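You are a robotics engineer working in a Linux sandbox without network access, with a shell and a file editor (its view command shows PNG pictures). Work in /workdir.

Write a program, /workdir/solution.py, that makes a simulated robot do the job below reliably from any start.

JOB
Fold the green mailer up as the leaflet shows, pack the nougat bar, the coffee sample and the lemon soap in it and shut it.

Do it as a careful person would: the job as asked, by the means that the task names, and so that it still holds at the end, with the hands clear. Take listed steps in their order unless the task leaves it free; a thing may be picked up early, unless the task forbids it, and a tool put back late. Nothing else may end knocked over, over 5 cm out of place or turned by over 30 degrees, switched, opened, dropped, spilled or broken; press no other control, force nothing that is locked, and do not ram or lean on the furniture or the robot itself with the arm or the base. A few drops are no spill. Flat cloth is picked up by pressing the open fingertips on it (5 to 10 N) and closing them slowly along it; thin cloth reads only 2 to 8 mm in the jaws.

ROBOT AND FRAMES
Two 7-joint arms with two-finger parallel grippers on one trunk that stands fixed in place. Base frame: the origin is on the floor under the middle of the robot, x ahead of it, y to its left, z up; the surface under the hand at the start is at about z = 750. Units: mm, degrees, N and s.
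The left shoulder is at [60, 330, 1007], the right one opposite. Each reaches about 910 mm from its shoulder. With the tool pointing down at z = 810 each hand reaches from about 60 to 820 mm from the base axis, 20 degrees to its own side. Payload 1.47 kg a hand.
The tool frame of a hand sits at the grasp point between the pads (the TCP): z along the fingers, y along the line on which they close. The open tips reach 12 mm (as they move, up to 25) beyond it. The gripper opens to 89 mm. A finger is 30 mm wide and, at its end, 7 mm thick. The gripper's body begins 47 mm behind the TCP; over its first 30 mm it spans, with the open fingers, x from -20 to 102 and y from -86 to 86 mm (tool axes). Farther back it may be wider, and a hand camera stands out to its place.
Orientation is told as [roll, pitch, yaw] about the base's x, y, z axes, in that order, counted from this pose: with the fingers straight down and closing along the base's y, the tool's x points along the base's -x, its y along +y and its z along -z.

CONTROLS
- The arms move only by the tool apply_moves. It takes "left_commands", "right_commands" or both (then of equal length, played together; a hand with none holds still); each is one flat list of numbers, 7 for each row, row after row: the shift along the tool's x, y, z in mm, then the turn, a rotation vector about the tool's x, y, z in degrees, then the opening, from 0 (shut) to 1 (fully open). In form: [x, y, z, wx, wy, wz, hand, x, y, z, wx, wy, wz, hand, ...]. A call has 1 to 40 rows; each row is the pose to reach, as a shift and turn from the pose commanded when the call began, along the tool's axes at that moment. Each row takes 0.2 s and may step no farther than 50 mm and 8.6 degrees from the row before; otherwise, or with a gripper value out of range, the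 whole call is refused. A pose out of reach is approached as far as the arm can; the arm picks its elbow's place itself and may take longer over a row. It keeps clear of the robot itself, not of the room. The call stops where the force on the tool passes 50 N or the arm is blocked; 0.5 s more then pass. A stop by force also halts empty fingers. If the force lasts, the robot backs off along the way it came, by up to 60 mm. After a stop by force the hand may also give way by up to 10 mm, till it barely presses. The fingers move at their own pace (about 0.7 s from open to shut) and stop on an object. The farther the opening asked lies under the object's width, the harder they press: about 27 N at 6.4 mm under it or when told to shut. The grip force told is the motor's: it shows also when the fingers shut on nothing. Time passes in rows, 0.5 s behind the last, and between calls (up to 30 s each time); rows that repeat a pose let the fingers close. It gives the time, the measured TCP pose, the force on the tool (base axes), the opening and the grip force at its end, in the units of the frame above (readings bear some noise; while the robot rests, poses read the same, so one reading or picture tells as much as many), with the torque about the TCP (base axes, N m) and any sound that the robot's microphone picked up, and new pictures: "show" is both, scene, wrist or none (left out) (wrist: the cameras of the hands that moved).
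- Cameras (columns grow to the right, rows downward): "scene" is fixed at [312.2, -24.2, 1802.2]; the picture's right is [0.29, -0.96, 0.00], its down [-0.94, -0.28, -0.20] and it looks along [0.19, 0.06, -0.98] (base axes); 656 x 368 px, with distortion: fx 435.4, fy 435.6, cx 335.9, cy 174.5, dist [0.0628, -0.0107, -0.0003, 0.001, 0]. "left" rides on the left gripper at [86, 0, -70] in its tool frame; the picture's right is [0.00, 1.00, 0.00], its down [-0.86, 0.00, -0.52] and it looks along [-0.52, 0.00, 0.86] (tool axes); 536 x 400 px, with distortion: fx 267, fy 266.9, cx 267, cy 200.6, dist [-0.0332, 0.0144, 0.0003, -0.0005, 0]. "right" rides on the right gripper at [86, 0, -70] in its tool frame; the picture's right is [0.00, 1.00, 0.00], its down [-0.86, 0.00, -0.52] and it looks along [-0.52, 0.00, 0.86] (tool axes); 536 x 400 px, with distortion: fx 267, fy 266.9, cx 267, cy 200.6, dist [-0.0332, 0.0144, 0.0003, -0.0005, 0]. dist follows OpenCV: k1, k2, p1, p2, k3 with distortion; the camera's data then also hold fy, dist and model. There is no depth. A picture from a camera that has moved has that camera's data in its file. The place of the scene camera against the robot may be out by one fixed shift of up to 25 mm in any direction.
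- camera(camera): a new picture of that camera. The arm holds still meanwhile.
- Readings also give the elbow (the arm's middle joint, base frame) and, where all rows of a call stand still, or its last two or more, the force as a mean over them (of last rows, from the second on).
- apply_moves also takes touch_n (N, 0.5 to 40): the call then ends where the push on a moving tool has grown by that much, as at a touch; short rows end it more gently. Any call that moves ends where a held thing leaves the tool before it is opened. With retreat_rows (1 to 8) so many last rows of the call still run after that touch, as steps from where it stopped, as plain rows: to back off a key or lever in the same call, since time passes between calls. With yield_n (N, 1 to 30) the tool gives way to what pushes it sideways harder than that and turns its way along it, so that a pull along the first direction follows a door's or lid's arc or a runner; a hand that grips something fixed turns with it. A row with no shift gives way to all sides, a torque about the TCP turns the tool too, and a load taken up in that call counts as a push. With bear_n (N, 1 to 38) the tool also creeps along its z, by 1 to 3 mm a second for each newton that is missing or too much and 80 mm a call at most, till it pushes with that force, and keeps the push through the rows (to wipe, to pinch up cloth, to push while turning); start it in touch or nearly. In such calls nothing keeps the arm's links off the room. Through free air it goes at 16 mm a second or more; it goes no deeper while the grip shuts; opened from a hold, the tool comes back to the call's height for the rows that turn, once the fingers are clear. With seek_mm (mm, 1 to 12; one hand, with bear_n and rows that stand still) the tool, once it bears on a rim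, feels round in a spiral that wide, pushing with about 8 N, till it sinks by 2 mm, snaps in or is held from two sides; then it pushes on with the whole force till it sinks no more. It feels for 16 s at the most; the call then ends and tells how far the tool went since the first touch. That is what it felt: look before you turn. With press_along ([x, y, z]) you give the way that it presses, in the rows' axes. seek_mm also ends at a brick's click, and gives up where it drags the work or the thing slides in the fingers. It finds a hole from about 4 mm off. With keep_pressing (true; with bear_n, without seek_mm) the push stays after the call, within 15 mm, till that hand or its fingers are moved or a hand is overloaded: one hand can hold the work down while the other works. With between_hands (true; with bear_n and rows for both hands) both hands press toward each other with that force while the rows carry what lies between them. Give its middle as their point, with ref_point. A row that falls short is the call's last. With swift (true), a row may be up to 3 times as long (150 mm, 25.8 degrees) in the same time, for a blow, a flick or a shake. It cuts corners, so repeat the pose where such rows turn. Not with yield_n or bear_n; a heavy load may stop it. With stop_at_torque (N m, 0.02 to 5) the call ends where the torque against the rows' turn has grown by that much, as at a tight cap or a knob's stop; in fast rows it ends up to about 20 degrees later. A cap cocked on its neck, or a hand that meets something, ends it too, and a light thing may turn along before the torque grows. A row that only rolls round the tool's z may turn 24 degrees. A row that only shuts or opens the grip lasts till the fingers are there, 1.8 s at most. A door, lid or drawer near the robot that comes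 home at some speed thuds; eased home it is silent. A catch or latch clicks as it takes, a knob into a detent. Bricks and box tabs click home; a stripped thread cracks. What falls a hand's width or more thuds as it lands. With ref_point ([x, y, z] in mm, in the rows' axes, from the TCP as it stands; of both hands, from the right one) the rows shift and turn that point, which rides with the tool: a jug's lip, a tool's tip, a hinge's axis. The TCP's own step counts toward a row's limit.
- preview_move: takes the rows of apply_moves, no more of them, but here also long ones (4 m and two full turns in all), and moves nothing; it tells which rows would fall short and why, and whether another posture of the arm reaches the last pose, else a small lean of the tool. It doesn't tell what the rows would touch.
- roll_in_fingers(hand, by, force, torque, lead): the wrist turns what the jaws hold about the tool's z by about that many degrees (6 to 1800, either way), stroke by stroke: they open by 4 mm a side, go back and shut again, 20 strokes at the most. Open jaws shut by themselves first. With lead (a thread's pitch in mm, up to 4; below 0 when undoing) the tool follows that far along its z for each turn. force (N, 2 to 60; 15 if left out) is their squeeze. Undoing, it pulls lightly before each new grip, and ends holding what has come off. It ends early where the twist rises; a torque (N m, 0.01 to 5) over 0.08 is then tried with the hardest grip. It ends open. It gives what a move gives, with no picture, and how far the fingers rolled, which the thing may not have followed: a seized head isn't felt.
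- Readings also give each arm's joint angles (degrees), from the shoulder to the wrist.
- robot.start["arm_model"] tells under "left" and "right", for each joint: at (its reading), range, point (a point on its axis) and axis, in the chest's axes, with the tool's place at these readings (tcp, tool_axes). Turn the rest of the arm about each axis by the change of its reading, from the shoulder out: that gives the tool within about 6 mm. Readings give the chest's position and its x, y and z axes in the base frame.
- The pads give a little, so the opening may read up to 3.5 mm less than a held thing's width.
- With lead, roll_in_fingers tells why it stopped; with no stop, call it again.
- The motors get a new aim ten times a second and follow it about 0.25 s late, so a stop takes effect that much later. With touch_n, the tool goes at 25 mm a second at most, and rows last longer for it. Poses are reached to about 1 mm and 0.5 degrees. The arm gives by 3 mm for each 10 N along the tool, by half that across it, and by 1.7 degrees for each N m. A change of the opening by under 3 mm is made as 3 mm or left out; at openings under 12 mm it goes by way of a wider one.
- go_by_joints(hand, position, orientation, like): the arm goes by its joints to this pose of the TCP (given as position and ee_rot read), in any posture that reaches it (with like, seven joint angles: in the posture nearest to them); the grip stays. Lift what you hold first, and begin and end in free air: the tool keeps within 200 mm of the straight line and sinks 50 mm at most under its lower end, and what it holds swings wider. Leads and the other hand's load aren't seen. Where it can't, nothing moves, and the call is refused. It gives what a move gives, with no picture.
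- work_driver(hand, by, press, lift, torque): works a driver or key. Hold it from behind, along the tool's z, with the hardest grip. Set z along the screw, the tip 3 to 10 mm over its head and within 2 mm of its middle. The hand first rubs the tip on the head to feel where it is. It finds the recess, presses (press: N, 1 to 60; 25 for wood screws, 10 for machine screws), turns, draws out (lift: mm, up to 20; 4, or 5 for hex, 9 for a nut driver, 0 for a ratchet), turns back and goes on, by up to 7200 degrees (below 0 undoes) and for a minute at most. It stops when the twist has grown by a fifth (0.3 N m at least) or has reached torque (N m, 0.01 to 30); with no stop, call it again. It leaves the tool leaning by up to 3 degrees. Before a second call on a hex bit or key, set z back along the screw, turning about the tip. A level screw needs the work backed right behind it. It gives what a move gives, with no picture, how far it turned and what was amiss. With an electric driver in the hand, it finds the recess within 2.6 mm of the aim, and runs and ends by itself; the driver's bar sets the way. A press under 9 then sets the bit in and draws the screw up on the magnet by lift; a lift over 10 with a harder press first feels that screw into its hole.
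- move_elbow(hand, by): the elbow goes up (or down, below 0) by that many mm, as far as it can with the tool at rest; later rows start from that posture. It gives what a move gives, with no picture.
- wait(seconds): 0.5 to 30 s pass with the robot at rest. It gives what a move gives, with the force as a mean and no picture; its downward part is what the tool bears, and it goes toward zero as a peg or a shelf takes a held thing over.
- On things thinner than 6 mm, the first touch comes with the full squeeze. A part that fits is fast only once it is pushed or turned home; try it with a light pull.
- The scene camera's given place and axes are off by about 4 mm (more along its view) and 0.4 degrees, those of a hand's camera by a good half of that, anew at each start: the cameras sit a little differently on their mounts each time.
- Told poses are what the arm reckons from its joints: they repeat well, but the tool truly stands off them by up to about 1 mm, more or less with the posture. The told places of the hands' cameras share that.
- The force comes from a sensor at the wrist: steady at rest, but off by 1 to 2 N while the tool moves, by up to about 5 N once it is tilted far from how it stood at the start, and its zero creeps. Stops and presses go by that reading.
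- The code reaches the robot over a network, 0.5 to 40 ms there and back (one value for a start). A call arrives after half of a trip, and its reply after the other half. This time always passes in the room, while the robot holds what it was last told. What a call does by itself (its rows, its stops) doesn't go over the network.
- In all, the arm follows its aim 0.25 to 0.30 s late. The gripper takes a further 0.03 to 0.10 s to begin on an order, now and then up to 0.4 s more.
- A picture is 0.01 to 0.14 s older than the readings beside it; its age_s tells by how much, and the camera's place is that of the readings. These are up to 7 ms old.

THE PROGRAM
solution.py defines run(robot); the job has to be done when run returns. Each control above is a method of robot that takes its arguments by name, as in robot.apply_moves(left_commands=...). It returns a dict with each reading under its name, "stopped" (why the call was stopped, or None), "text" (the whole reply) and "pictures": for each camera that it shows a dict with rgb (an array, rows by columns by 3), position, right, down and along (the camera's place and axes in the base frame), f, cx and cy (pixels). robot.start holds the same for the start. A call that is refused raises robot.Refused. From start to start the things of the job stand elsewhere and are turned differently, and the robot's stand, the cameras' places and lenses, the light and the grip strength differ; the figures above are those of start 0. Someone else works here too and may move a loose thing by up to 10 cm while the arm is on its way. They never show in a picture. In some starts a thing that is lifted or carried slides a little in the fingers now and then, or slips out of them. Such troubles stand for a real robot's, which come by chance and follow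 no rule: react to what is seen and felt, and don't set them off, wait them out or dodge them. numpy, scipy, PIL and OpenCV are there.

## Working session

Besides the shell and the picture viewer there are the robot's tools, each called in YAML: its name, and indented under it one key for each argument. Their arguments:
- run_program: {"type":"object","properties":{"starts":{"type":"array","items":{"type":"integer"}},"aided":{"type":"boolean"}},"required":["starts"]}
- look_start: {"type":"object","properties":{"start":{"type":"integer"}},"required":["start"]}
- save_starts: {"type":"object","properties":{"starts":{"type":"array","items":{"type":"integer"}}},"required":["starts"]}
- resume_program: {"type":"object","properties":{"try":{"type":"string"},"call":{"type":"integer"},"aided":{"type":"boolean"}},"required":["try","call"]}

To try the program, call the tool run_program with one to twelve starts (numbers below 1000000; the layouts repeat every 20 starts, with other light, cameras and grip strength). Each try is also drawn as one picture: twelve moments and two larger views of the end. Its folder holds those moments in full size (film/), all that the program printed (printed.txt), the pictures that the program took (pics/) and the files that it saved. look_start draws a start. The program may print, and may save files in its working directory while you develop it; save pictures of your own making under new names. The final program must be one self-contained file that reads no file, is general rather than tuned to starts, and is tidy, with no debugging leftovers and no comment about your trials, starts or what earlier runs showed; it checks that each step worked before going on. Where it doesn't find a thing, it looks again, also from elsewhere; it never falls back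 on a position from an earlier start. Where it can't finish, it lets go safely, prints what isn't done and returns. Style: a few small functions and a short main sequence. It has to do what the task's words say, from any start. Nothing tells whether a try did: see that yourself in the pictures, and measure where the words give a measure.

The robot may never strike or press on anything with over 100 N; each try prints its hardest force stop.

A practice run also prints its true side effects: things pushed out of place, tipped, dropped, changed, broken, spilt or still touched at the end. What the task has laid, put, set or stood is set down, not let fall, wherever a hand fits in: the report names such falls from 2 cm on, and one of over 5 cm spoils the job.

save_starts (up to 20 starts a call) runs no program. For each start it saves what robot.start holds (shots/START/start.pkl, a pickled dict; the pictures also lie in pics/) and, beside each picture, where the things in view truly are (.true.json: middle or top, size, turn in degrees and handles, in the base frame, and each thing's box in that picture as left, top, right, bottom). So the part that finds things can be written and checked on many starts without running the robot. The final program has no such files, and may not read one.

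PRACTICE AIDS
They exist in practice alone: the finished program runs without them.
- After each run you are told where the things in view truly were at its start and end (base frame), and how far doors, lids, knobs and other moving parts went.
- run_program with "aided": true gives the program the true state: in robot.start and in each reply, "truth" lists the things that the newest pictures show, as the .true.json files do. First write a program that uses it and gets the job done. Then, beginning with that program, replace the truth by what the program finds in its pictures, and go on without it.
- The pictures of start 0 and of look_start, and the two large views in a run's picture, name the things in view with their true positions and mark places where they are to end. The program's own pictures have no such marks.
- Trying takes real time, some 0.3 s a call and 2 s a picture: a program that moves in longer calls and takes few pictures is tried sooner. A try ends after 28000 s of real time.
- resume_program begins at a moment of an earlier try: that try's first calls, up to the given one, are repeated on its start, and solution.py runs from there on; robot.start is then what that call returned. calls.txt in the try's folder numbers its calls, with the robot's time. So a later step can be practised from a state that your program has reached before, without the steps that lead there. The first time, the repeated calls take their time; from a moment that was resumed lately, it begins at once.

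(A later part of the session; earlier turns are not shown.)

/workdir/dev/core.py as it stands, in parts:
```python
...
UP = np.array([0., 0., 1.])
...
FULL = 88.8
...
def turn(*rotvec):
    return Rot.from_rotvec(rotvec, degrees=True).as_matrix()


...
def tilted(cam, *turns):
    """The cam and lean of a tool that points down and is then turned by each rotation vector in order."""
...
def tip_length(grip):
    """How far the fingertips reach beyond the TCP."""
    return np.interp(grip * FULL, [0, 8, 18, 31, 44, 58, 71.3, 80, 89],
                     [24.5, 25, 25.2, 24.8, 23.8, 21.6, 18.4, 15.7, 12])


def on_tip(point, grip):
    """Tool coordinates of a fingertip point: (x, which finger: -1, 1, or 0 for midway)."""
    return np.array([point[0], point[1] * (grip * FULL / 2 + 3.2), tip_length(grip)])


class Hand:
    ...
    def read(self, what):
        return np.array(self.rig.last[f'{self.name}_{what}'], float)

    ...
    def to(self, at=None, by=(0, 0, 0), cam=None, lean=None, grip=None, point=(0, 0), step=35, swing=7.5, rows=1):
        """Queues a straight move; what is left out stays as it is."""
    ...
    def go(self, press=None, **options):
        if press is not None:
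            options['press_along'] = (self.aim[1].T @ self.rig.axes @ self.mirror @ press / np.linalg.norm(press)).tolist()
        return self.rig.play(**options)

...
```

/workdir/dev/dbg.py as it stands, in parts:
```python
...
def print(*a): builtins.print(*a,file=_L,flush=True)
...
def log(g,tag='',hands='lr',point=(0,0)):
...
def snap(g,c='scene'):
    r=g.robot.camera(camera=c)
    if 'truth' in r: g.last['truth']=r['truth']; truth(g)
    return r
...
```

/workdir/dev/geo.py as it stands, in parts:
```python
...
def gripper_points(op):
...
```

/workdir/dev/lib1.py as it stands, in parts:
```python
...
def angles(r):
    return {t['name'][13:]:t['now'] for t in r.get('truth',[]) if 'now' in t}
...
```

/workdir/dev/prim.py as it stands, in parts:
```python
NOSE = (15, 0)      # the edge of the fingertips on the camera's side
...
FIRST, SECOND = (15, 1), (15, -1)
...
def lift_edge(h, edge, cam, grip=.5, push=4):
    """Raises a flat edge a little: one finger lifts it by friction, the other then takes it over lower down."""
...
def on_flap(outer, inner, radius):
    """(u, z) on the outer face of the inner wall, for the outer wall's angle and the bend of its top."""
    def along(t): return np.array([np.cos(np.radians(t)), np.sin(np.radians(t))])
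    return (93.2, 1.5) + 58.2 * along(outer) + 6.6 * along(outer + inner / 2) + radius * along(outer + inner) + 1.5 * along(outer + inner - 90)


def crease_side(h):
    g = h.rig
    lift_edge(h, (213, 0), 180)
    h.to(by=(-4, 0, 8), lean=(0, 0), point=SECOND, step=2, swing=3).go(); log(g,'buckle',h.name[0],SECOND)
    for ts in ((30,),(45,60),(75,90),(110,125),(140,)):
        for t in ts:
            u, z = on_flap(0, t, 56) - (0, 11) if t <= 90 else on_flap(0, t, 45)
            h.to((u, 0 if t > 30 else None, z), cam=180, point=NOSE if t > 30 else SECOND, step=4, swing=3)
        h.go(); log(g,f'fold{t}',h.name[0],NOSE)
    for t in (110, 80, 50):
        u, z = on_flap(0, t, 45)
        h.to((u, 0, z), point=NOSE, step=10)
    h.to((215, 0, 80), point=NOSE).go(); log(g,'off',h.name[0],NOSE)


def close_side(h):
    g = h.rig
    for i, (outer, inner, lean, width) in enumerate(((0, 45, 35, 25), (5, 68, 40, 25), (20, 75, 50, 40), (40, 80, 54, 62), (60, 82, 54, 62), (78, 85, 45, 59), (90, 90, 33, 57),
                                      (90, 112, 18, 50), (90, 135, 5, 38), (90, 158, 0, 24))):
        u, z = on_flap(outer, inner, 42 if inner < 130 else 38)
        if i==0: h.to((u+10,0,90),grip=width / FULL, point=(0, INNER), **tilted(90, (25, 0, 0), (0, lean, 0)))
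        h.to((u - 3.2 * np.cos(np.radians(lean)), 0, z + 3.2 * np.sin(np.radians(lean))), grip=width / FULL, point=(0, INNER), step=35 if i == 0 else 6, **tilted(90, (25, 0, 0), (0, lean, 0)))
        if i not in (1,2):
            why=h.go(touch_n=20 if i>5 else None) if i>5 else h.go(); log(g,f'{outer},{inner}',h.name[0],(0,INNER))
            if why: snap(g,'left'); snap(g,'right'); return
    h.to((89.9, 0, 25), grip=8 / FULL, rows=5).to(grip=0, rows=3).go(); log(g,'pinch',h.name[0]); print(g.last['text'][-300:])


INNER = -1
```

resume_program:
  try: "026_start19"
  call: 48
  aided: true

```text
start 19: the program ran to its end; ended at 169 s after 24 calls; force stops 0; side effects: sample box is still touched; sample box right front ear is still touched; picture: runs/027_start19/film.png
truly, at the start (base frame, mm): green mailer middle [435.0, 9.0, 751.0], turned -84.0 degrees; nougat bar middle [524.0, 352.0, 767.0], turned 99.0 degrees; green mailer inside top [439.0, 10.0, 753.0], turned -84.0 degrees; coffee sample middle [514.0, -423.0, 767.0], turned 5.0 degrees; lemon soap middle [499.0, -332.0, 767.0], turned 14.0 degrees; green mailer left outer wall middle [421.0, 131.0, 751.0], turned to -0.0 degrees (shut 90.0, open 0.0); green mailer left back ear middle [508.0, 134.0, 751.0], turned to 0.0 degrees (shut 90.0, open 0.0); green mailer left wall top middle [418.0, 163.0, 751.0], turned to 0.0 degrees (shut 90.0, open 0.0); green mailer left inner wall middle [414.0, 195.0, 751.0], turned to 0.0 degrees (shut 90.0, open 0.0); green mailer back wall middle [522.0, 19.0, 751.0], turned to -0.0 degrees (shut 90.0, open 0.0); green mailer left front ear middle [336.0, 115.0, 751.0], turned to -0.0 degrees (shut 90.0, open 0.0); green mailer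 front wall middle [348.0, 0.0, 751.0], turned to 0.0 degrees (shut 90.0, open 0.0); green mailer left lid wing middle [598.0, 131.0, 751.0], turned to 0.0 degrees (shut 90.0, open 0.0); green mailer lid middle [608.0, 28.0, 751.0], turned to -0.0 degrees (shut 90.0, open 0.0); green mailer right inner wall middle [455.0, -176.0, 751.0], turned to 0.0 degrees (shut 90.0, open 0.0); green mailer right outer wall middle [448.0, -112.0, 751.0], turned to -0.0 degrees (shut 90.0, open 0.0)
truly, at the end (base frame, mm): green mailer middle [431.0, 2.0, 751.0], turned -83.0 degrees; nougat bar middle [524.0, 352.0, 767.0], turned 99.0 degrees; green mailer inside top [435.0, 3.0, 753.0], turned -83.0 degrees; coffee sample middle [514.0, -423.0, 767.0], turned 5.0 degrees; lemon soap middle [499.0, -332.0, 767.0], turned 14.0 degrees; green mailer right front ear middle [390.0, -93.0, 789.0], turned to 91.0 degrees (shut 90.0, open 0.0); green mailer right outer wall middle [446.0, -119.0, 751.0], turned to 0.0 degrees (shut 90.0, open 0.0); green mailer right back ear middle [494.0, -85.0, 789.0], turned to 80.5 degrees (shut 90.0, open 0.0); green mailer right inner wall middle [452.0, -160.0, 780.0], turned to 78.2 degrees (shut 90.0, open 0.0); green mailer right wall top middle [451.0, -152.0, 752.0], turned to 1.1 degrees (shut 90.0, open 0.0); green mailer front wall middle [357.0, -7.0, 776.0], turned to 56.9 degrees (shut 90.0, open 0.0); green mailer left outer wall middle [415.0, 124.0, 752.0], turned to 0.1 degrees (shut 90.0, open 0.0); green mailer back wall middle [504.0, 12.0, 776.0], turned to 58.9 degrees (shut 90.0, open 0.0); green mailer left front ear middle [342.0, 108.0, 774.0], turned to -0.9 degrees (shut 90.0, open 0.0); green mailer left back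 ear middle [489.0, 127.0, 775.0], turned to -0.8 degrees (shut 90.0, open 0.0); green mailer right lid wing middle [547.0, -81.0, 860.0], turned to 45.6 degrees (shut 90.0, open 0.0)
truly, parts that move: green mailer left outer wall turns from 90 (shut) to 0 (open) degrees: -0 at the start, -0 to 2.1 on the way, 0.1 at the end; green mailer left back ear turns from 90 (shut) to 0 (open) degrees: 0 at the start, -2 to 0.1 on the way, -0.8 at the end; green mailer left wall top turns from 90 (shut) to 0 (open) degrees: 0 at the start, -0.7 to 2.5 on the way, -0.5 at the end; green mailer left inner wall turns from 90 (shut) to 0 (open) degrees: 0 at the start, 0 to 3 on the way, 0.4 at the end; green mailer back wall turns from 90 (shut) to 0 (open) degrees: -0 at the start, -0 to 128.6 on the way, 58.9 at the end; green mailer left front ear turns from 90 (shut) to 0 (open) degrees: -0 at the start, -2.5 to -0 on the way, -0.9 at the end; green mailer front wall turns from 90 (shut) to 0 (open) degrees: 0 at the start, 0 to 135.2 on the way, 56.9 at the end; green mailer left lid wing turns from 90 (shut) to 0 (open) degrees: 0 at the start, -1.1 to 0.4 on the way, -1.1 at the end
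```

```bash
cd /workdir && dev/L 330
```

```text
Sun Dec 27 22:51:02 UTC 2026
/workdir/runs/027_start19
start   120s |l 37.2 -2.7 4.3 F 5.8 -5.0 25.0 |r 177.2 -37.3 69.9 F -0.3 0.0 -0.2 | bw=59 fw=56 rbe=81 rfe=81 
edge    126s |r 217.2 25.7 -0.2 F 4.1 -0.9 0.7 | bw=59 fw=56 rbe=81 rfe=81 
second  130s |r 216.3 -23.7 1.3 F 5.4 -0.1 0.1 | bw=59 fw=56 rbe=81 rfe=81 riw=2 row=3 rwt=3 
buckle  131s |r 213.4 -24.8 9.5 F 8.4 -1.2 1.2 | bw=59 fw=56 rbe=81 rfe=81 riw=10 rwt=10 
fold30  132s |r 208.4 1.3 19.6 F 8.4 -1.8 2.7 | bw=59 fw=56 rbe=81 rfe=81 riw=17 rwt=14 
fold60  135s |r 184.0 0.8 42.7 F 2.0 1.7 1.0 | bw=59 fw=56 rbe=81 rfe=81 riw=50 rwt=14 
fold90  137s |r 157.2 -1.0 51.0 F 1.7 -0.5 0.6 | bw=59 fw=56 rbe=81 rfe=81 riw=74 row=4 rwt=14 
fold125 139s |r 129.5 -0.7 44.6 F 1.3 -0.3 0.4 | bw=59 fw=56 rbe=81 rfe=81 riw=111 row=8 rwt=12 
fold140 140s |r 120.4 -0.3 37.0 F 1.1 0.2 0.6 | bw=59 fw=56 rbe=81 rfe=81 riw=128 row=6 rwt=12 
off     143s |r 214.1 -0.4 80.4 F -0.5 1.0 0.0 | bw=59 fw=56 rbe=81 rfe=81 riw=64 
0,45    147s |r 191.5 1.5 38.9 F 8.9 -4.6 15.5 | bw=59 fw=56 rbe=81 rfe=81 riw=61 rwt=-2 BOX 0 2 1 y0 t0 
40,80   151s |r 116.8 -0.8 84.6 F 0.2 -1.6 0.4 | bw=59 fw=56 rbe=81 rfe=81 riw=103 rwt=5 BOX 0 2 1 y0 t0 
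60,82   153s |r 86.9 -1.0 86.7 F 0.6 -0.8 0.9 | bw=59 fw=56 rbe=81 rfe=81 riw=139 row=2 rwt=8 BOX 0 2 1 y0 t0 
78,85   154s |r 59.7 -0.6 80.0 F -1.3 0.6 1.0 | bw=59 fw=56 rbe=81 rfe=81 riw=144 rwt=6 BOX 0 2 1 y0 t0 
90,90   156s |r 44.2 -0.5 66.7 F -0.8 1.0 0.6 | bw=59 fw=56 rbe=81 rfe=88 riw=133 rwt=4 BOX 0 2 1 y0 t0 
90,112  157s |r 44.5 -0.4 48.6 F -0.6 0.2 -1.0 GAP25 | bw=59 fw=56 rbe=80 rfe=85 riw=78 BOX 0 2 1 y0 t0 
90,135  160s |r 55.5 -0.8 36.3 F -1.2 0.2 -0.5 GAP18 | bw=59 fw=56 rbe=80 rfe=84 riw=78 BOX 0 3 1 y0 t0 
90,158  161s |r 67.2 -1.5 25.9 F -0.8 -0.0 -0.5 | bw=59 fw=57 rbe=80 rfe=87 riw=78 BOX 0 3 1 y0 t0 
pinch   169s |r 89.4 -0.2 24.3 F 0.0 0.9 -0.3 | bw=59 fw=57 rbe=80 rfe=91 riw=78 BOX 0 3 1 y0 t0 
ght_finger_force: 8.9
right joints allow a turn about the tool's z of: [240.0, -110.0]
```

```bash
cd /workdir
python3 - <<'E'
s=open('dev/prim.py').read()
a=s.index('def crease_side')
s=s[:a]+'''def crease_side(h):
    g = h.rig
    lift_edge(h, (213, 0), 180)
    h.to(by=(-4, 0, 8), lean=(0, 0), point=SECOND, step=2, swing=3).go(); log(g,'buckle',h.name[0],SECOND)
    for t in (30, 45, 60, 75, 88):
        u, z = on_flap(0, t, 56) - (0, 11)
        h.to((u, 0 if t > 30 else None, z), cam=180, point=NOSE if t > 30 else SECOND, step=4, swing=3)
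    h.go(); log(g,f'fold{t}',h.name[0],NOSE)
    h.to((185, 0, 36), point=NOSE, step=10).to((215, 0, 25), point=NOSE, step=10).to((230, 0, 70), point=NOSE).go(); log(g,'off',h.name[0],NOSE)


def close_side(h):
    g = h.rig
    def pose(lean): return tilted(90, (20, 0, 0), (0, lean, 0))
    h.to((225, 0, 70), grip=0, **pose(35)).to((215, 0, 25))
    for i, (outer, inner, lean, width) in enumerate(((0, 42, 40, 0), (0, 62, 40, 0), (8, 78, 45, 0), (25, 80, 50, 30), (45, 80, 54, 58), (62, 82, 54, 62), (78, 85, 45, 59), (86, 95, 33, 57),
                                      (88, 112, 18, 50), (90, 135, 5, 38), (90, 158, 0, 24))):
        u, z = on_flap(outer, inner, 42 if inner < 130 else 38)
        h.to((u - 3.2 * np.cos(np.radians(lean)), 0, z + 3.2 * np.sin(np.radians(lean))), grip=width / FULL, point=(0, INNER), step=6, **pose(lean))
        if i not in (1,3):
            why=h.go(touch_n=20) if i>6 else h.go(); log(g,f'{outer},{inner}',h.name[0],(0,INNER))
            if why: snap(g,'left'); snap(g,'right'); return
    h.to((89.9, 0, 25), grip=14 / FULL, rows=5).to(grip=0, rows=3).go(); log(g,'pinch',h.name[0]); print(g.last['text'][-900:].replace('\\n',';'))


INNER = -1
'''
open('dev/prim.py','w').write(s)
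E
dev/B prim e7; python3 dev/mock.py 19
```

```text
start 19 calls 14
```

resume_program:
  try: "026_start19"
  call: 48
  aided: true

```text
start 19: the program ran to its end; ended at 154 s after 20 calls; force stops 0; side effects: sample box is still touched; sample box right side is still touched; sample box right inner is still touched; picture: runs/028_start19/film.png
truly, at the start (base frame, mm): green mailer middle [435.0, 9.0, 751.0], turned -84.0 degrees; nougat bar middle [524.0, 352.0, 767.0], turned 99.0 degrees; green mailer inside top [439.0, 10.0, 753.0], turned -84.0 degrees; coffee sample middle [514.0, -423.0, 767.0], turned 5.0 degrees; lemon soap middle [499.0, -332.0, 767.0], turned 14.0 degrees; green mailer left outer wall middle [421.0, 131.0, 751.0], turned to -0.0 degrees (shut 90.0, open 0.0); green mailer left back ear middle [508.0, 134.0, 751.0], turned to 0.0 degrees (shut 90.0, open 0.0); green mailer left wall top middle [418.0, 163.0, 751.0], turned to 0.0 degrees (shut 90.0, open 0.0); green mailer left inner wall middle [414.0, 195.0, 751.0], turned to 0.0 degrees (shut 90.0, open 0.0); green mailer back wall middle [522.0, 19.0, 751.0], turned to -0.0 degrees (shut 90.0, open 0.0); green mailer left front ear middle [336.0, 115.0, 751.0], turned to -0.0 degrees (shut 90.0, open 0.0); green mailer front wall middle [348.0, 0.0, 751.0], turned to 0.0 degrees (shut 90.0, open 0.0); green mailer left lid wing middle [598.0, 131.0, 751.0], turned to 0.0 degrees (shut 90.0, open 0.0); green mailer lid middle [608.0, 28.0, 751.0], turned to -0.0 degrees (shut 90.0, open 0.0); green mailer right inner wall middle [455.0, -176.0, 751.0], turned to 0.0 degrees (shut 90.0, open 0.0); green mailer right outer wall middle [448.0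, -112.0, 751.0], turned to -0.0 degrees (shut 90.0, open 0.0)
truly, at the end (base frame, mm): green mailer middle [430.0, 2.0, 751.0], turned -83.0 degrees; nougat bar middle [524.0, 352.0, 767.0], turned 99.0 degrees; green mailer inside top [434.0, 2.0, 753.0], turned -83.0 degrees; coffee sample middle [514.0, -423.0, 767.0], turned 5.0 degrees; lemon soap middle [499.0, -332.0, 767.0], turned 14.0 degrees; green mailer right wall top middle [441.0, -83.0, 813.0], turned to 6.7 degrees (shut 90.0, open 0.0); green mailer right inner wall middle [437.0, -54.0, 812.0], turned to 82.9 degrees (shut 90.0, open 0.0); green mailer right outer wall middle [441.0, -87.0, 780.0], turned to 96.8 degrees (shut 90.0, open 0.0); green mailer right front ear middle [389.0, -88.0, 788.0], turned to 103.6 degrees (shut 90.0, open 0.0); green mailer right back ear middle [492.0, -75.0, 788.0], turned to 102.7 degrees (shut 90.0, open 0.0); green mailer front wall middle [357.0, -7.0, 776.0], turned to 58.7 degrees (shut 90.0, open 0.0); green mailer left outer wall middle [415.0, 124.0, 752.0], turned to 0.1 degrees (shut 90.0, open 0.0); green mailer back wall middle [504.0, 11.0, 776.0], turned to 58.8 degrees (shut 90.0, open 0.0); green mailer left front ear middle [342.0, 108.0, 775.0], turned to -0.9 degrees (shut 90.0, open 0.0); green mailer left back ear middle [489.0, 126.0, 775.0], turned to -0.8 degrees (shut 90.0, open 0.0); green mailer left wall top middle [411.0, 156.0, 752.0], turned to -0.4 degrees (shut 90.0, open 0.0)
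truly, parts that move: green mailer left outer wall turns from 90 (shut) to 0 (open) degrees: -0 at the start, -0 to 0.1 on the way, 0.1 at the end; green mailer left back ear turns from 90 (shut) to 0 (open) degrees: 0 at the start, -0.9 to 0 on the way, -0.8 at the end; green mailer left wall top turns from 90 (shut) to 0 (open) degrees: 0 at the start, -0.4 to 0 on the way, -0.4 at the end; green mailer left inner wall turns from 90 (shut) to 0 (open) degrees: 0 at the start, 0 to 0.4 on the way, 0.4 at the end; green mailer back wall turns from 90 (shut) to 0 (open) degrees: -0 at the start, -0 to 59.1 on the way, 58.8 at the end; green mailer left front ear turns from 90 (shut) to 0 (open) degrees: -0 at the start, -0.9 to -0 on the way, -0.9 at the end; green mailer front wall turns from 90 (shut) to 0 (open) degrees: 0 at the start, 0 to 58.7 on the way, 58.7 at the end; green mailer left lid wing turns from 90 (shut) to 0 (open) degrees: 0 at the start, 0 to 0 on the way, 0 at the end
```

```bash
cd /workdir && dev/L 930
```

```text
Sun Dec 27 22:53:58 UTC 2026
/workdir/runs/028_start19
start   120s |l 37.2 -2.7 4.3 F 5.8 -5.0 25.0 |r 177.2 -37.3 69.9 F -0.3 0.0 -0.2 | bw=59 fw=56 rbe=81 rfe=81 
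edge    126s |r 217.2 25.7 -0.1 F 3.8 0.7 0.1 | bw=59 fw=56 rbe=81 rfe=81 
second  130s |r 216.2 -23.7 1.7 F 5.7 -0.7 0.3 | bw=59 fw=56 rbe=81 rfe=81 riw=3 row=3 rwt=3 
buckle  131s |r 213.4 -24.2 9.5 F 8.5 -1.2 1.7 | bw=59 fw=56 rbe=81 rfe=81 riw=10 rwt=10 
fold88  136s |r 157.1 -0.2 51.3 F 1.4 1.1 0.8 | bw=59 fw=56 rbe=81 rfe=81 riw=74 rlw=46 row=4 rwt=14 
off     138s |r 229.5 0.4 69.8 F -0.2 0.7 -0.4 | bw=59 fw=56 rbe=81 rfe=81 riw=35 rlw=46? row=4? 
0,42    143s |r 192.1 1.4 36.9 F 9.9 -4.9 11.6 | bw=59 fw=56 rbe=81 rfe=81 riw=52 rlw=46? BOX 0 2 1 y0 t0 
8,78    145s |r 157.7 0.0 58.8 F 0.6 0.4 -0.5 | bw=59 fw=56 rbe=81 rfe=81 riw=74 rlw=46 row=11 rwt=11 BOX 0 2 1 y0 t0 
45,80   147s |r 110.4 -0.4 87.3 F 0.4 -0.7 0.9 | bw=59 fw=56 rbe=81 rfe=81 riw=77 rlw=46 row=45 rwt=11 BOX 0 2 1 y0 t0 
62,82   149s |r 84.0 0.1 87.4 F 0.1 0.1 1.0 | bw=59 fw=56 rbe=81 rfe=81 riw=78 rlw=46 row=63 rwt=11 BOX 0 2 1 y0 t0 
78,85   150s |r 60.1 0.1 81.3 F 0.9 0.2 2.3 | bw=58 fw=56 rbe=83 rfe=83 riw=80 rlw=46 row=79 rwt=9 BOX 0 2 1 y0 t0 
86,95   152s |r 44.2 -0.1 72.4 F -2.0 0.2 9.8 | bw=58 fw=57 rbe=92 rfe=97 riw=84 rlw=46 row=91 rwt=5 BOX 0 2 1 y0 t0 
88,112  154s |r 39.8 1.4 67.4 F 3.1 -0.4 4.8 | bw=59 fw=59 rbe=103 rfe=104 riw=83 rlw=46 row=97 rwt=7 BOX 0 2 1 y0 t0 STOP:row 3 (right hand): the force on the tool changed 
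```

```bash
cd /workdir && grep -h -E "fw=1[2-9][0-9]" -A1 runs/0{15,16,17,18,19,20,21,22,23}*/log.txt | cut -c1-200 | head -40
```

```text
push140 82s |l 68.3 27.8 1.9 F 0.4 -3.4 23.7 |r 35.1 -26.4 31.2 F 0.5 -2.4 3.3 | fw=134 BOX 2 5 1 y2 t0 
  off   88s |r 35.5 -109.3 21.8 F -0.9 0.1 -0.1 | fw=68 BOX 2 5 1 y2 t0 
push160 94s |l 68.4 28.2 1.9 F 1.5 -2.9 25.4 |r 34.2 -21.1 25.7 F 3.0 -12.2 19.3 | fw=144 lfe=-19 rfe=-19 BOX 2 5 1 y2 t0 
  off   96s |r 35.2 -26.5 31.8 F -0.7 -1.1 1.6 | fw=133 lfe=-6 rfe=-6 BOX 2 5 1 y2 t0 STOP:row 5 (right hand): the held thing left the tool; 
push175 107s |l 69.7 30.2 2.7 F 1.8 -0.6 4.5 |r 32.8 -20.5 24.9 F 1.4 -2.1 6.8 | fw=142 lfe=-19 rfe=-19 BOX 2 8 1 y2 t0 STOP:row 7 (right hand): the force on the tool passed  
  off   114s |r 34.2 -112.8 20.0 F -1.1 0.8 2.8 | fw=82 lfe=-7 rfe=-7 BOX 2 9 1 y2 t0 
push    121s |r 32.4 -21.2 18.8 F 5.0 -16.5 34.9 | fw=148 lfe=-28 rfe=-28 BOX 1 10 1 y2 t0 
held    151s |r 32.7 -17.9 13.5 F 1.3 -4.6 19.1 | fw=159 lfe=-73 rfe=-73 BOX 1 10 1 y3 t0 
off     158s |r 34.6 -91.3 24.1 F -1.4 -0.3 -0.4 | fw=95 lfe=-42 rfe=-42 BOX 2 9 1 y4 t0 
--
front   131s |r 1.1 -34.9 36.6 F -1.2 -4.0 0.0 | fw=124 BOX 0 5 2 y1 t0 
off     134s |r 1.7 -119.7 90.7 F -0.7 0.1 -0.4 | fw=62 BOX 0 5 2 y1 t0 
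--
front   122s |r -0.2 -25.5 28.3 F -0.4 -3.6 2.1 | bw=5 fw=136 rfe=-3 rlw=38? BOX -0 9 2 y2 t0 STOP:row 10 (right hand): the force on the tool change 
off     125s |r 0.4 -120.5 88.1 F -0.6 0.2 -0.2 | bw=5 fw=70 rlw=38? BOX -0 9 2 y2 t0 
```

```bash
cd /workdir
cat > dev/model.py <<'E'


def panel_table():
    """The blank, flat: name -> (parent, a point of the crease, the way out over it, outline), measured in u and v."""
    def both(half): return half + [(-u, v) for u, v in half[::-1]]
    table = {'base': (None, None, None, both([(93, -59), (93, 59)])),
             'front': ('base', (0, -59), (0, -1), both([(0, -105), (7, -108), (10, -115), (90, -115), (90, -59)])),
             'back': ('base', (0, 59), (0, 1), both([(90, 59), (90, 117)])),
             'lid': ('back', (0, 117), (0, 1), both([(81, 117), (81, 232.6)])),
             'tuck': ('lid', (0, 232.6), (0, 1), both([(75, 232.6), (75, 262), (70, 276), (56, 282)]))}
    ear = [(90, 61), (142, 61), (142, 99), (120, 112), (90, 115)]
    flaps = {'front ear': ('front', 90, [(u, -v) for u, v in ear]), 'back ear': ('back', 90, ear),
             'outer': ('base', 93.2, [(93.2, -57), (151.4, -57), (151.4, 57), (93.2, 57)]),
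             'top': ('{} outer', 151.4, [(151.4, -57), (158, -55), (158, 55), (151.4, 57)]),
             'inner': ('{} top', 158, [(158, -55), (211.5, -53), (211.5, 53), (158, 55)]),
             'wing': ('lid', 81, [(81, 120), (95, 125), (106, 134), (117, 149), (129, 168), (129, 206), (81, 225)])}
    for side, s in (('left', -1), ('right', 1)):
        for name, (parent, crease, outline) in flaps.items():
            table[f'{side} {name}'] = parent.format(side), (s * crease, 0), (s, 0), [(s * u, v) for u, v in outline]
    return table


PANELS = panel_table()


def folded(angles):
    """Each panel's rotation and shift from the flat blank, for crease angles given by the panels' names."""
    frames = {'base': (np.eye(3), np.array([0, 0, 1.5]))}
    for name, (parent, point, out, _) in PANELS.items():
        if parent:
            R, t = frames[parent]
            Q = turn(*np.cross([*out, 0], UP) * angles.get(name, angles.get(name.split(' ', 1)[-1], 0)))
            frames[name] = R @ Q, t + R @ (np.eye(3) - Q) @ [*point, 0]
    return frames
E
cat > dev/clear.py <<'E'
"""clearance of a gripper pose against the folded mailer (right hand frame)"""
import sys
for f in('core','geo','model'): exec(open(f'/workdir/dev/{f}.py').read())
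from matplotlib.path import Path
def polydist(P,poly):
    poly=np.array(poly,float); a=poly; b=np.roll(poly,-1,0); d=b-a
    t=np.clip(((P[:,None]-a)*d).sum(2)/np.maximum((d*d).sum(1),1e-9),0,1)
    D=np.linalg.norm(P[:,None]-a-t[...,None]*d,axis=2).min(1)
    return np.where(Path(poly).contains_points(P),0,D)
def pts(at,cam,lean,grip,point=(0,0)):
    A=turn(-lean[1],lean[0],0)@turn(0,0,cam)@np.diag([1.,-1,-1]); p=np.array(at,float)-A@on_tip(point,grip)
    G=gripper_points(grip*88.8); return p+G@A.T,tip_length(grip)-G[:,2]
def clear(angles,at,cam,lean,grip=0,point=(0,0),skip=(),lim=6,frm=0):
    P,s=pts(at,cam,lean,grip,point); out=[]
    if P[s>15,2].min()<lim: out.append(f'table {P[s>15,2].min():.0f}')
    for n,(R,t) in folded(angles).items():
        if any(k in n for k in skip): m=s>40
        else: m=s>=frm
        Q=(P[m]-t)@R; d=np.hypot(polydist(Q[:,:2],PANELS[n][3]),Q[:,2])-1.5
        if d.min()<lim:
            ins=(polydist(Q[:,:2],PANELS[n][3])==0)&(abs(Q[:,2])<60); z=Q[ins,2]
            pen=min(z.max(),-z.min()) if len(z) and z.max()>0>z.min() else 0
            out.append(f'{n} {d.min():.0f}'+(f' pen{pen:.0f}' if pen else '')+f' @{s[m][d.argmin()]:.0f}')
    return '; '.join(out)
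E
python3 -c "import matplotlib" 2>&1; cat > /tmp/t.py <<'E'
exec(open('/workdir/dev/clear.py').read())
def around(v0, sense, radius, angle, off=1.5):
    c, s = np.cos(np.radians(angle)), np.sin(np.radians(angle))
    return v0 + sense * (radius * c + off * s), 1.5 + radius * s - off * c
print('lid from the side')
for lean,r in(((65,0),76),((75,0),85),((80,12),85),((85,0),90)):
  for t in(32,50,70,90,115):
    off=1.5+6.5*np.sin(np.radians(t))+15*abs(np.cos(np.radians(t)))
    print(lean,r,t,clear(dict(back=t,front=160),(68,*around(59,1,r,t,off+1)),180,lean,skip=('lid',)))
E
python3 /tmp/t.py
```

```text
Traceback (most recent call last):
  File "<string>", line 1, in <module>
    import matplotlib
ModuleNotFoundError: No module named 'matplotlib'Traceback (most recent call last):
  File "/tmp/t.py", line 1, in <module>
    exec(open('/workdir/dev/clear.py').read())
    ~~~~^^^^^^^^^^^^^^^^^^^^^^^^^^^^^^^^^^^^^^
  File "<string>", line 4, in <module>
ModuleNotFoundError: No module named 'matplotlib'
```

```bash
cd /workdir && python3 - <<'E'
s=open('dev/clear.py').read()
s=s.replace("from matplotlib.path import Path\n","")
s=s.replace("    return np.where(Path(poly).contains_points(P),0,D)","""    y=P[:,1:2]; c=((a[:,1]>y)!=(b[:,1]>y))&(P[:,:1]<a[:,0]+(y-a[:,1])*d[:,0]/np.where(d[:,1]==0,1,d[:,1]))
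    return np.where(c.sum(1)%2==1,0,D)""")
open('dev/clear.py','w').write(s)
E
python3 /tmp/t.py
```

```text
lid from the side
(65, 0) 76 32 right wing -1 pen33 @52
(65, 0) 76 50 right wing -1 pen44 @17
(65, 0) 76 70 right wing -1 pen56 @22
(65, 0) 76 90 back 4 @0; right wing -1 pen45 @52
(65, 0) 76 115 right wing -1 pen24 @12
(75, 0) 85 32 table 6; right back ear 2 @68; right wing -1 pen23 @68
(75, 0) 85 50 right wing -1 pen27 @38
(75, 0) 85 70 right wing -1 pen53 @33
(75, 0) 85 90 right wing -1 pen45 @52
(75, 0) 85 115 right wing -1 pen24 @22
(80, 12) 85 32 table -10; right back ear 5 @68; right wing -1 pen6 @38
(80, 12) 85 50 right wing -1 pen4 @38
(80, 12) 85 70 right wing -1 pen9 @22
(80, 12) 85 90 right wing -1 pen18 @22
(80, 12) 85 115 right wing -1 pen5 @17
(85, 0) 90 32 table -12; right back ear 1 pen7 @68; right wing -1 pen6 @38
(85, 0) 90 50 right wing -1 pen8 @22
(85, 0) 90 70 right wing -1 pen15 @38
(85, 0) 90 90 right wing -1 pen33 @52
(85, 0) 90 115 right wing -1 pen28 @22
```

```bash
cd /workdir && cat > /tmp/t.py <<'E'
exec(open('/workdir/dev/clear.py').read())
def around(v0, sense, radius, angle, off=1.5):
    c, s = np.cos(np.radians(angle)), np.sin(np.radians(angle))
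    return v0 + sense * (radius * c + off * s), 1.5 + radius * s - off * c
def off(t): return 1.5+6.5*abs(np.sin(np.radians(t)))+15*abs(np.cos(np.radians(t)))
print('lid from the side')
for t in(32,50,70,90,110): print(t,clear(dict(back=t,front=160),(58,*around(59,1,203,t,off(t)+1)),180,(75,0),skip=('tuck',)))
print('slide')
for r in(200,150,100,45): print(r,clear(dict(back=108,front=160),(45,*around(59,1,r,108,14)),180,(10,25),skip=('tuck','lid','back')))
for t,l in((135,-20),(160,-50)): print(t,clear({'back':t,'lid':l,'front':160,'back ear':(135-t)*3},(45,*around(59,1,42,t,6)),180,(5,25),skip=('back',)))
for s in(1,-1):
  print('ear',s)
  for p,lean in((-50,(28,0)),(0,(28,0)),(45,(28,-8)),(90,(20,-22)),(125,(15,-28)),(160,(15,-28))):
    c,n=np.cos(np.radians(p)),np.sin(np.radians(p)); o=2+15*abs(n)+6.5*abs(c)
    at=(90+38*c+o*n,s*(58-38*n+o*c),16); l=(lean[0],lean[1]*(1 if s>0 else -.6))
    e='right back ear' if s>0 else 'right front ear'
    print(p,np.round(at),clear({'back':92,'lid':-15,'front':92,e:p,'right '+('front' if s>0 else 'back')+' ear':-42 if s>0 else 85},at,0,l,skip=(e,)))
print('hold')
for cam,lean,gr,v in((0,(10,0),.4,-5),(0,(10,-8),.4,-5),(0,(5,-5),.6,-5)): print(clear({'back':92,'lid':-15,'front':92,'front ear':85,'back ear':85},(55,v,3),cam,lean,gr,(15,0),skip=('base',)))
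E
python3 /tmp/t.py
```

```text
lid from the side
32 
50 
70 
90 
110 
slide
200 
150 
100 
45 
135 
160 
ear 1
-50 [101.  98.  16.] right back ear 5 @44; right wing -1 pen27 @123
0 [128.  66.  16.] right wing 1 @108
45 [129.  43.  16.] right outer 5 @0
90 [107.  20.  16.] right outer 6 @0
125 [83. 17. 16.] front -1 pen7 @68; right front ear -1 pen5 @68
160 [59. 33. 16.] front 3 @86; right front ear 3 @86
ear -1
-50 [101. -98.  16.] right front ear 5 @44
0 [128. -66.  16.] 
45 [129. -43.  16.] right outer 5 @0
90 [107. -20.  16.] 
125 [ 83. -17.  16.] back 4 @62; lid 1 @106; right back ear 1 @33; right wing -0 @124
160 [ 59. -33.  16.] right back ear 4 @68
hold
front 2 @56; lid -0 pen3 @68
front -0 pen9 @52
front 0 pen9 @48; lid -1 @76
```

```bash
cd /workdir && cat > /tmp/t.py <<'E'
exec(open('/workdir/dev/clear.py').read())
def on_flap(outer, inner, radius):
    def along(t): return np.array([np.cos(np.radians(t)), np.sin(np.radians(t))])
    return (93.2, 1.5) + 58.2 * along(outer) + 6.6 * along(outer + inner / 2) + radius * along(outer + inner) + 1.5 * along(outer + inner - 90)
for fw,v in((20,0),(28,-8),(33,-5)):
  print('fwd',fw,v)
  for outer, inner, lean, width in ((0, 42, 40, 0), (8, 78, 45, 0), (45, 80, 54, 58), (78, 85, 45, 59), (86, 95, 33, 57),(88, 112, 18, 50), (90, 135, 5, 38), (90, 158, 0, 24),(90,180,0,9)):
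    u, z = on_flap(outer, inner, 42 if inner < 130 else 38)
    print(outer,inner,clear({'back':90,'lid':-10,'front':90,'right front ear':88,'right back ear':88,'right outer':outer,'right top':inner/2,'right inner':inner/2},(u - 3.2 * np.cos(np.radians(lean)), v, z + 3.2 * np.sin(np.radians(lean))), grip=width / FULL, point=(0, -1), skip=('right inner','right outer','right top'),**tilted(90, (fw, 0, 0), (0, lean, 0))))
E
python3 /tmp/t.py
```

```text
fwd 20 0
0 42 
8 78 
45 80 
78 85 
86 95 right front ear 4 @4; right wing 3 @84
88 112 right front ear 3 @4; right back ear 5 @4; right wing 1 @85
90 135 lid 2 @86; right front ear 5 pen21 @0; right back ear 5 pen14 @0; right wing 2 @86
90 158 lid 1 @87; right front ear 2 pen16 @4; right back ear 2 pen16 @8; right outer 3 @45; right top 3 @45; right wing 1 @87
90 180 lid 0 @87; right front ear 0 pen18 @4; right back ear 0 pen14 @8; right outer -1 pen16 @45; right top -1 @45; right inner -0 pen17 @45; right wing 0 @87
fwd 28 -8
0 42 
8 78 
45 80 
78 85 
86 95 right front ear 3 @4
88 112 right front ear 3 pen25 @4
90 135 right front ear 5 pen22 @0; right back ear 6 @0
90 158 right front ear 2 pen20 @12; right back ear 2 @0; right outer 0 pen18 @45; right top 1 @45
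90 180 right front ear 0 pen19 @17; right back ear 1 @0; right outer -1 pen16 @45; right top -1 @52; right inner -0 pen17 @45
fwd 33 -5
0 42 
8 78 
45 80 
78 85 right front ear 6 @0
86 95 right front ear 3 @4
88 112 right front ear 2 pen28 @4
90 135 right front ear 4 pen21 @0; right back ear 5 @0
90 158 right front ear 2 pen20 @0; right back ear 2 pen10 @0; right outer 0 pen18 @45; right top 0 @45
90 180 right front ear 0 pen19 @12; right back ear 0 pen8 @0; right outer -1 pen21 @45; right top -1 @45; right inner -0 pen22 @45
```

```bash
cd /workdir && ls -la . dev runs | head -100
```

```text
.:
total 60
drwxr-xr-x  9 agent agent  4096 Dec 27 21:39 .
drwxr-xr-x 22 root  root   4096 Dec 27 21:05 ..
drwxr-xr-x  2 agent agent  4096 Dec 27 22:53 __pycache__
drwxr-xr-x  2 agent agent  4096 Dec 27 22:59 dev
drwxr-xr-x  2 agent agent  4096 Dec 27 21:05 pics
drwxr-xr-x 29 agent agent  4096 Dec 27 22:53 runs
drwxr-xr-x 22 agent agent  4096 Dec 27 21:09 shots
-rw-r--r--  1 agent agent 17296 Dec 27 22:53 solution.py
drwxr-xr-x  3 agent agent  4096 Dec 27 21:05 start0
drwxr-xr-x  2 agent agent  4096 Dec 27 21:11 v

dev:
total 96
drwxr-xr-x 2 agent agent 4096 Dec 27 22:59 .
drwxr-xr-x 9 agent agent 4096 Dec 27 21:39 ..
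-rwxr-xr-x 1 agent agent  154 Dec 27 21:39 B
-rwxr-xr-x 1 agent agent  130 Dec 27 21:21 L
-rw-r--r-- 1 agent agent 1441 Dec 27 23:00 clear.py
-rw-r--r-- 1 agent agent 6467 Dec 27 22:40 core.py
-rw-r--r-- 1 agent agent 1979 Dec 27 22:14 dbg.py
-rw-r--r-- 1 agent agent  920 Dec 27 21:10 e1.py
-rw-r--r-- 1 agent agent 1968 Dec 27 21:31 e2.py
-rw-r--r-- 1 agent agent 1081 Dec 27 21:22 e3.py
-rw-r--r-- 1 agent agent 1027 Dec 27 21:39 e4.py
-rw-r--r-- 1 agent agent 1617 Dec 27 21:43 e5.py
-rw-r--r-- 1 agent agent  611 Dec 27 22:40 e6.py
-rw-r--r-- 1 agent agent  150 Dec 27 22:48 e7.py
-rw-r--r-- 1 agent agent 1585 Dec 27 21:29 geo.py
-rw-r--r-- 1 agent agent 1596 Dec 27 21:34 ik.py
-rw-r--r-- 1 agent agent 2294 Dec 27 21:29 lib0.py
-rw-r--r-- 1 agent agent 2295 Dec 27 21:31 lib1.py
-rw-r--r-- 1 agent agent 2921 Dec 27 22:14 mock.py
-rw-r--r-- 1 agent agent 1976 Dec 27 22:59 model.py
-rw-r--r-- 1 agent agent  489 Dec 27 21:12 ortho.py
-rw-r--r-- 1 agent agent 7115 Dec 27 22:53 prim.py

runs:
total 116
drwxr-xr-x 29 agent agent 4096 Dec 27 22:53 .
drwxr-xr-x  9 agent agent 4096 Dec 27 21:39 ..
drwxr-xr-x  3 agent agent 4096 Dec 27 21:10 002_start17
drwxr-xr-x  4 agent agent 4096 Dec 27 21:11 003_start1
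drwxr-xr-x  4 agent agent 4096 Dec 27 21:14 004_start1
drwxr-xr-x  4 agent agent 4096 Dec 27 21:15 005_start1
drwxr-xr-x  4 agent agent 4096 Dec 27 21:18 006_start4
drwxr-xr-x  4 agent agent 4096 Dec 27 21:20 007_start19
drwxr-xr-x  4 agent agent 4096 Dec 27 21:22 008_start19
drwxr-xr-x  4 agent agent 4096 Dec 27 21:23 009_start19
drwxr-xr-x  4 agent agent 4096 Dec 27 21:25 010_start19
drwxr-xr-x  4 agent agent 4096 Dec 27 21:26 011_start19
drwxr-xr-x  4 agent agent 4096 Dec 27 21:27 012_start19
drwxr-xr-x  4 agent agent 4096 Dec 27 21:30 013_start19
drwxr-xr-x  4 agent agent 4096 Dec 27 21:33 014_start19
drwxr-xr-x  4 agent agent 4096 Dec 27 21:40 015_start19
drwxr-xr-x  4 agent agent 4096 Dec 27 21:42 016_start19
drwxr-xr-x  4 agent agent 4096 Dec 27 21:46 017_start19
drwxr-xr-x  4 agent agent 4096 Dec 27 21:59 018_start19
drwxr-xr-x  3 agent agent 4096 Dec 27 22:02 019_start19
drwxr-xr-x  4 agent agent 4096 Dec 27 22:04 020_start19
drwxr-xr-x  4 agent agent 4096 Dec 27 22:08 021_start19
drwxr-xr-x  3 agent agent 4096 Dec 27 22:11 022_start19
drwxr-xr-x  4 agent agent 4096 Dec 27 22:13 023_start19
drwxr-xr-x  4 agent agent 4096 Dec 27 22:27 024_start19
drwxr-xr-x  4 agent agent 4096 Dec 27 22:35 025_start19
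drwxr-xr-x  4 agent agent 4096 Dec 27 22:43 026_start19
drwxr-xr-x  4 agent agent 4096 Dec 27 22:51 027_start19
drwxr-xr-x  4 agent agent 4096 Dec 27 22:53 028_start19
```

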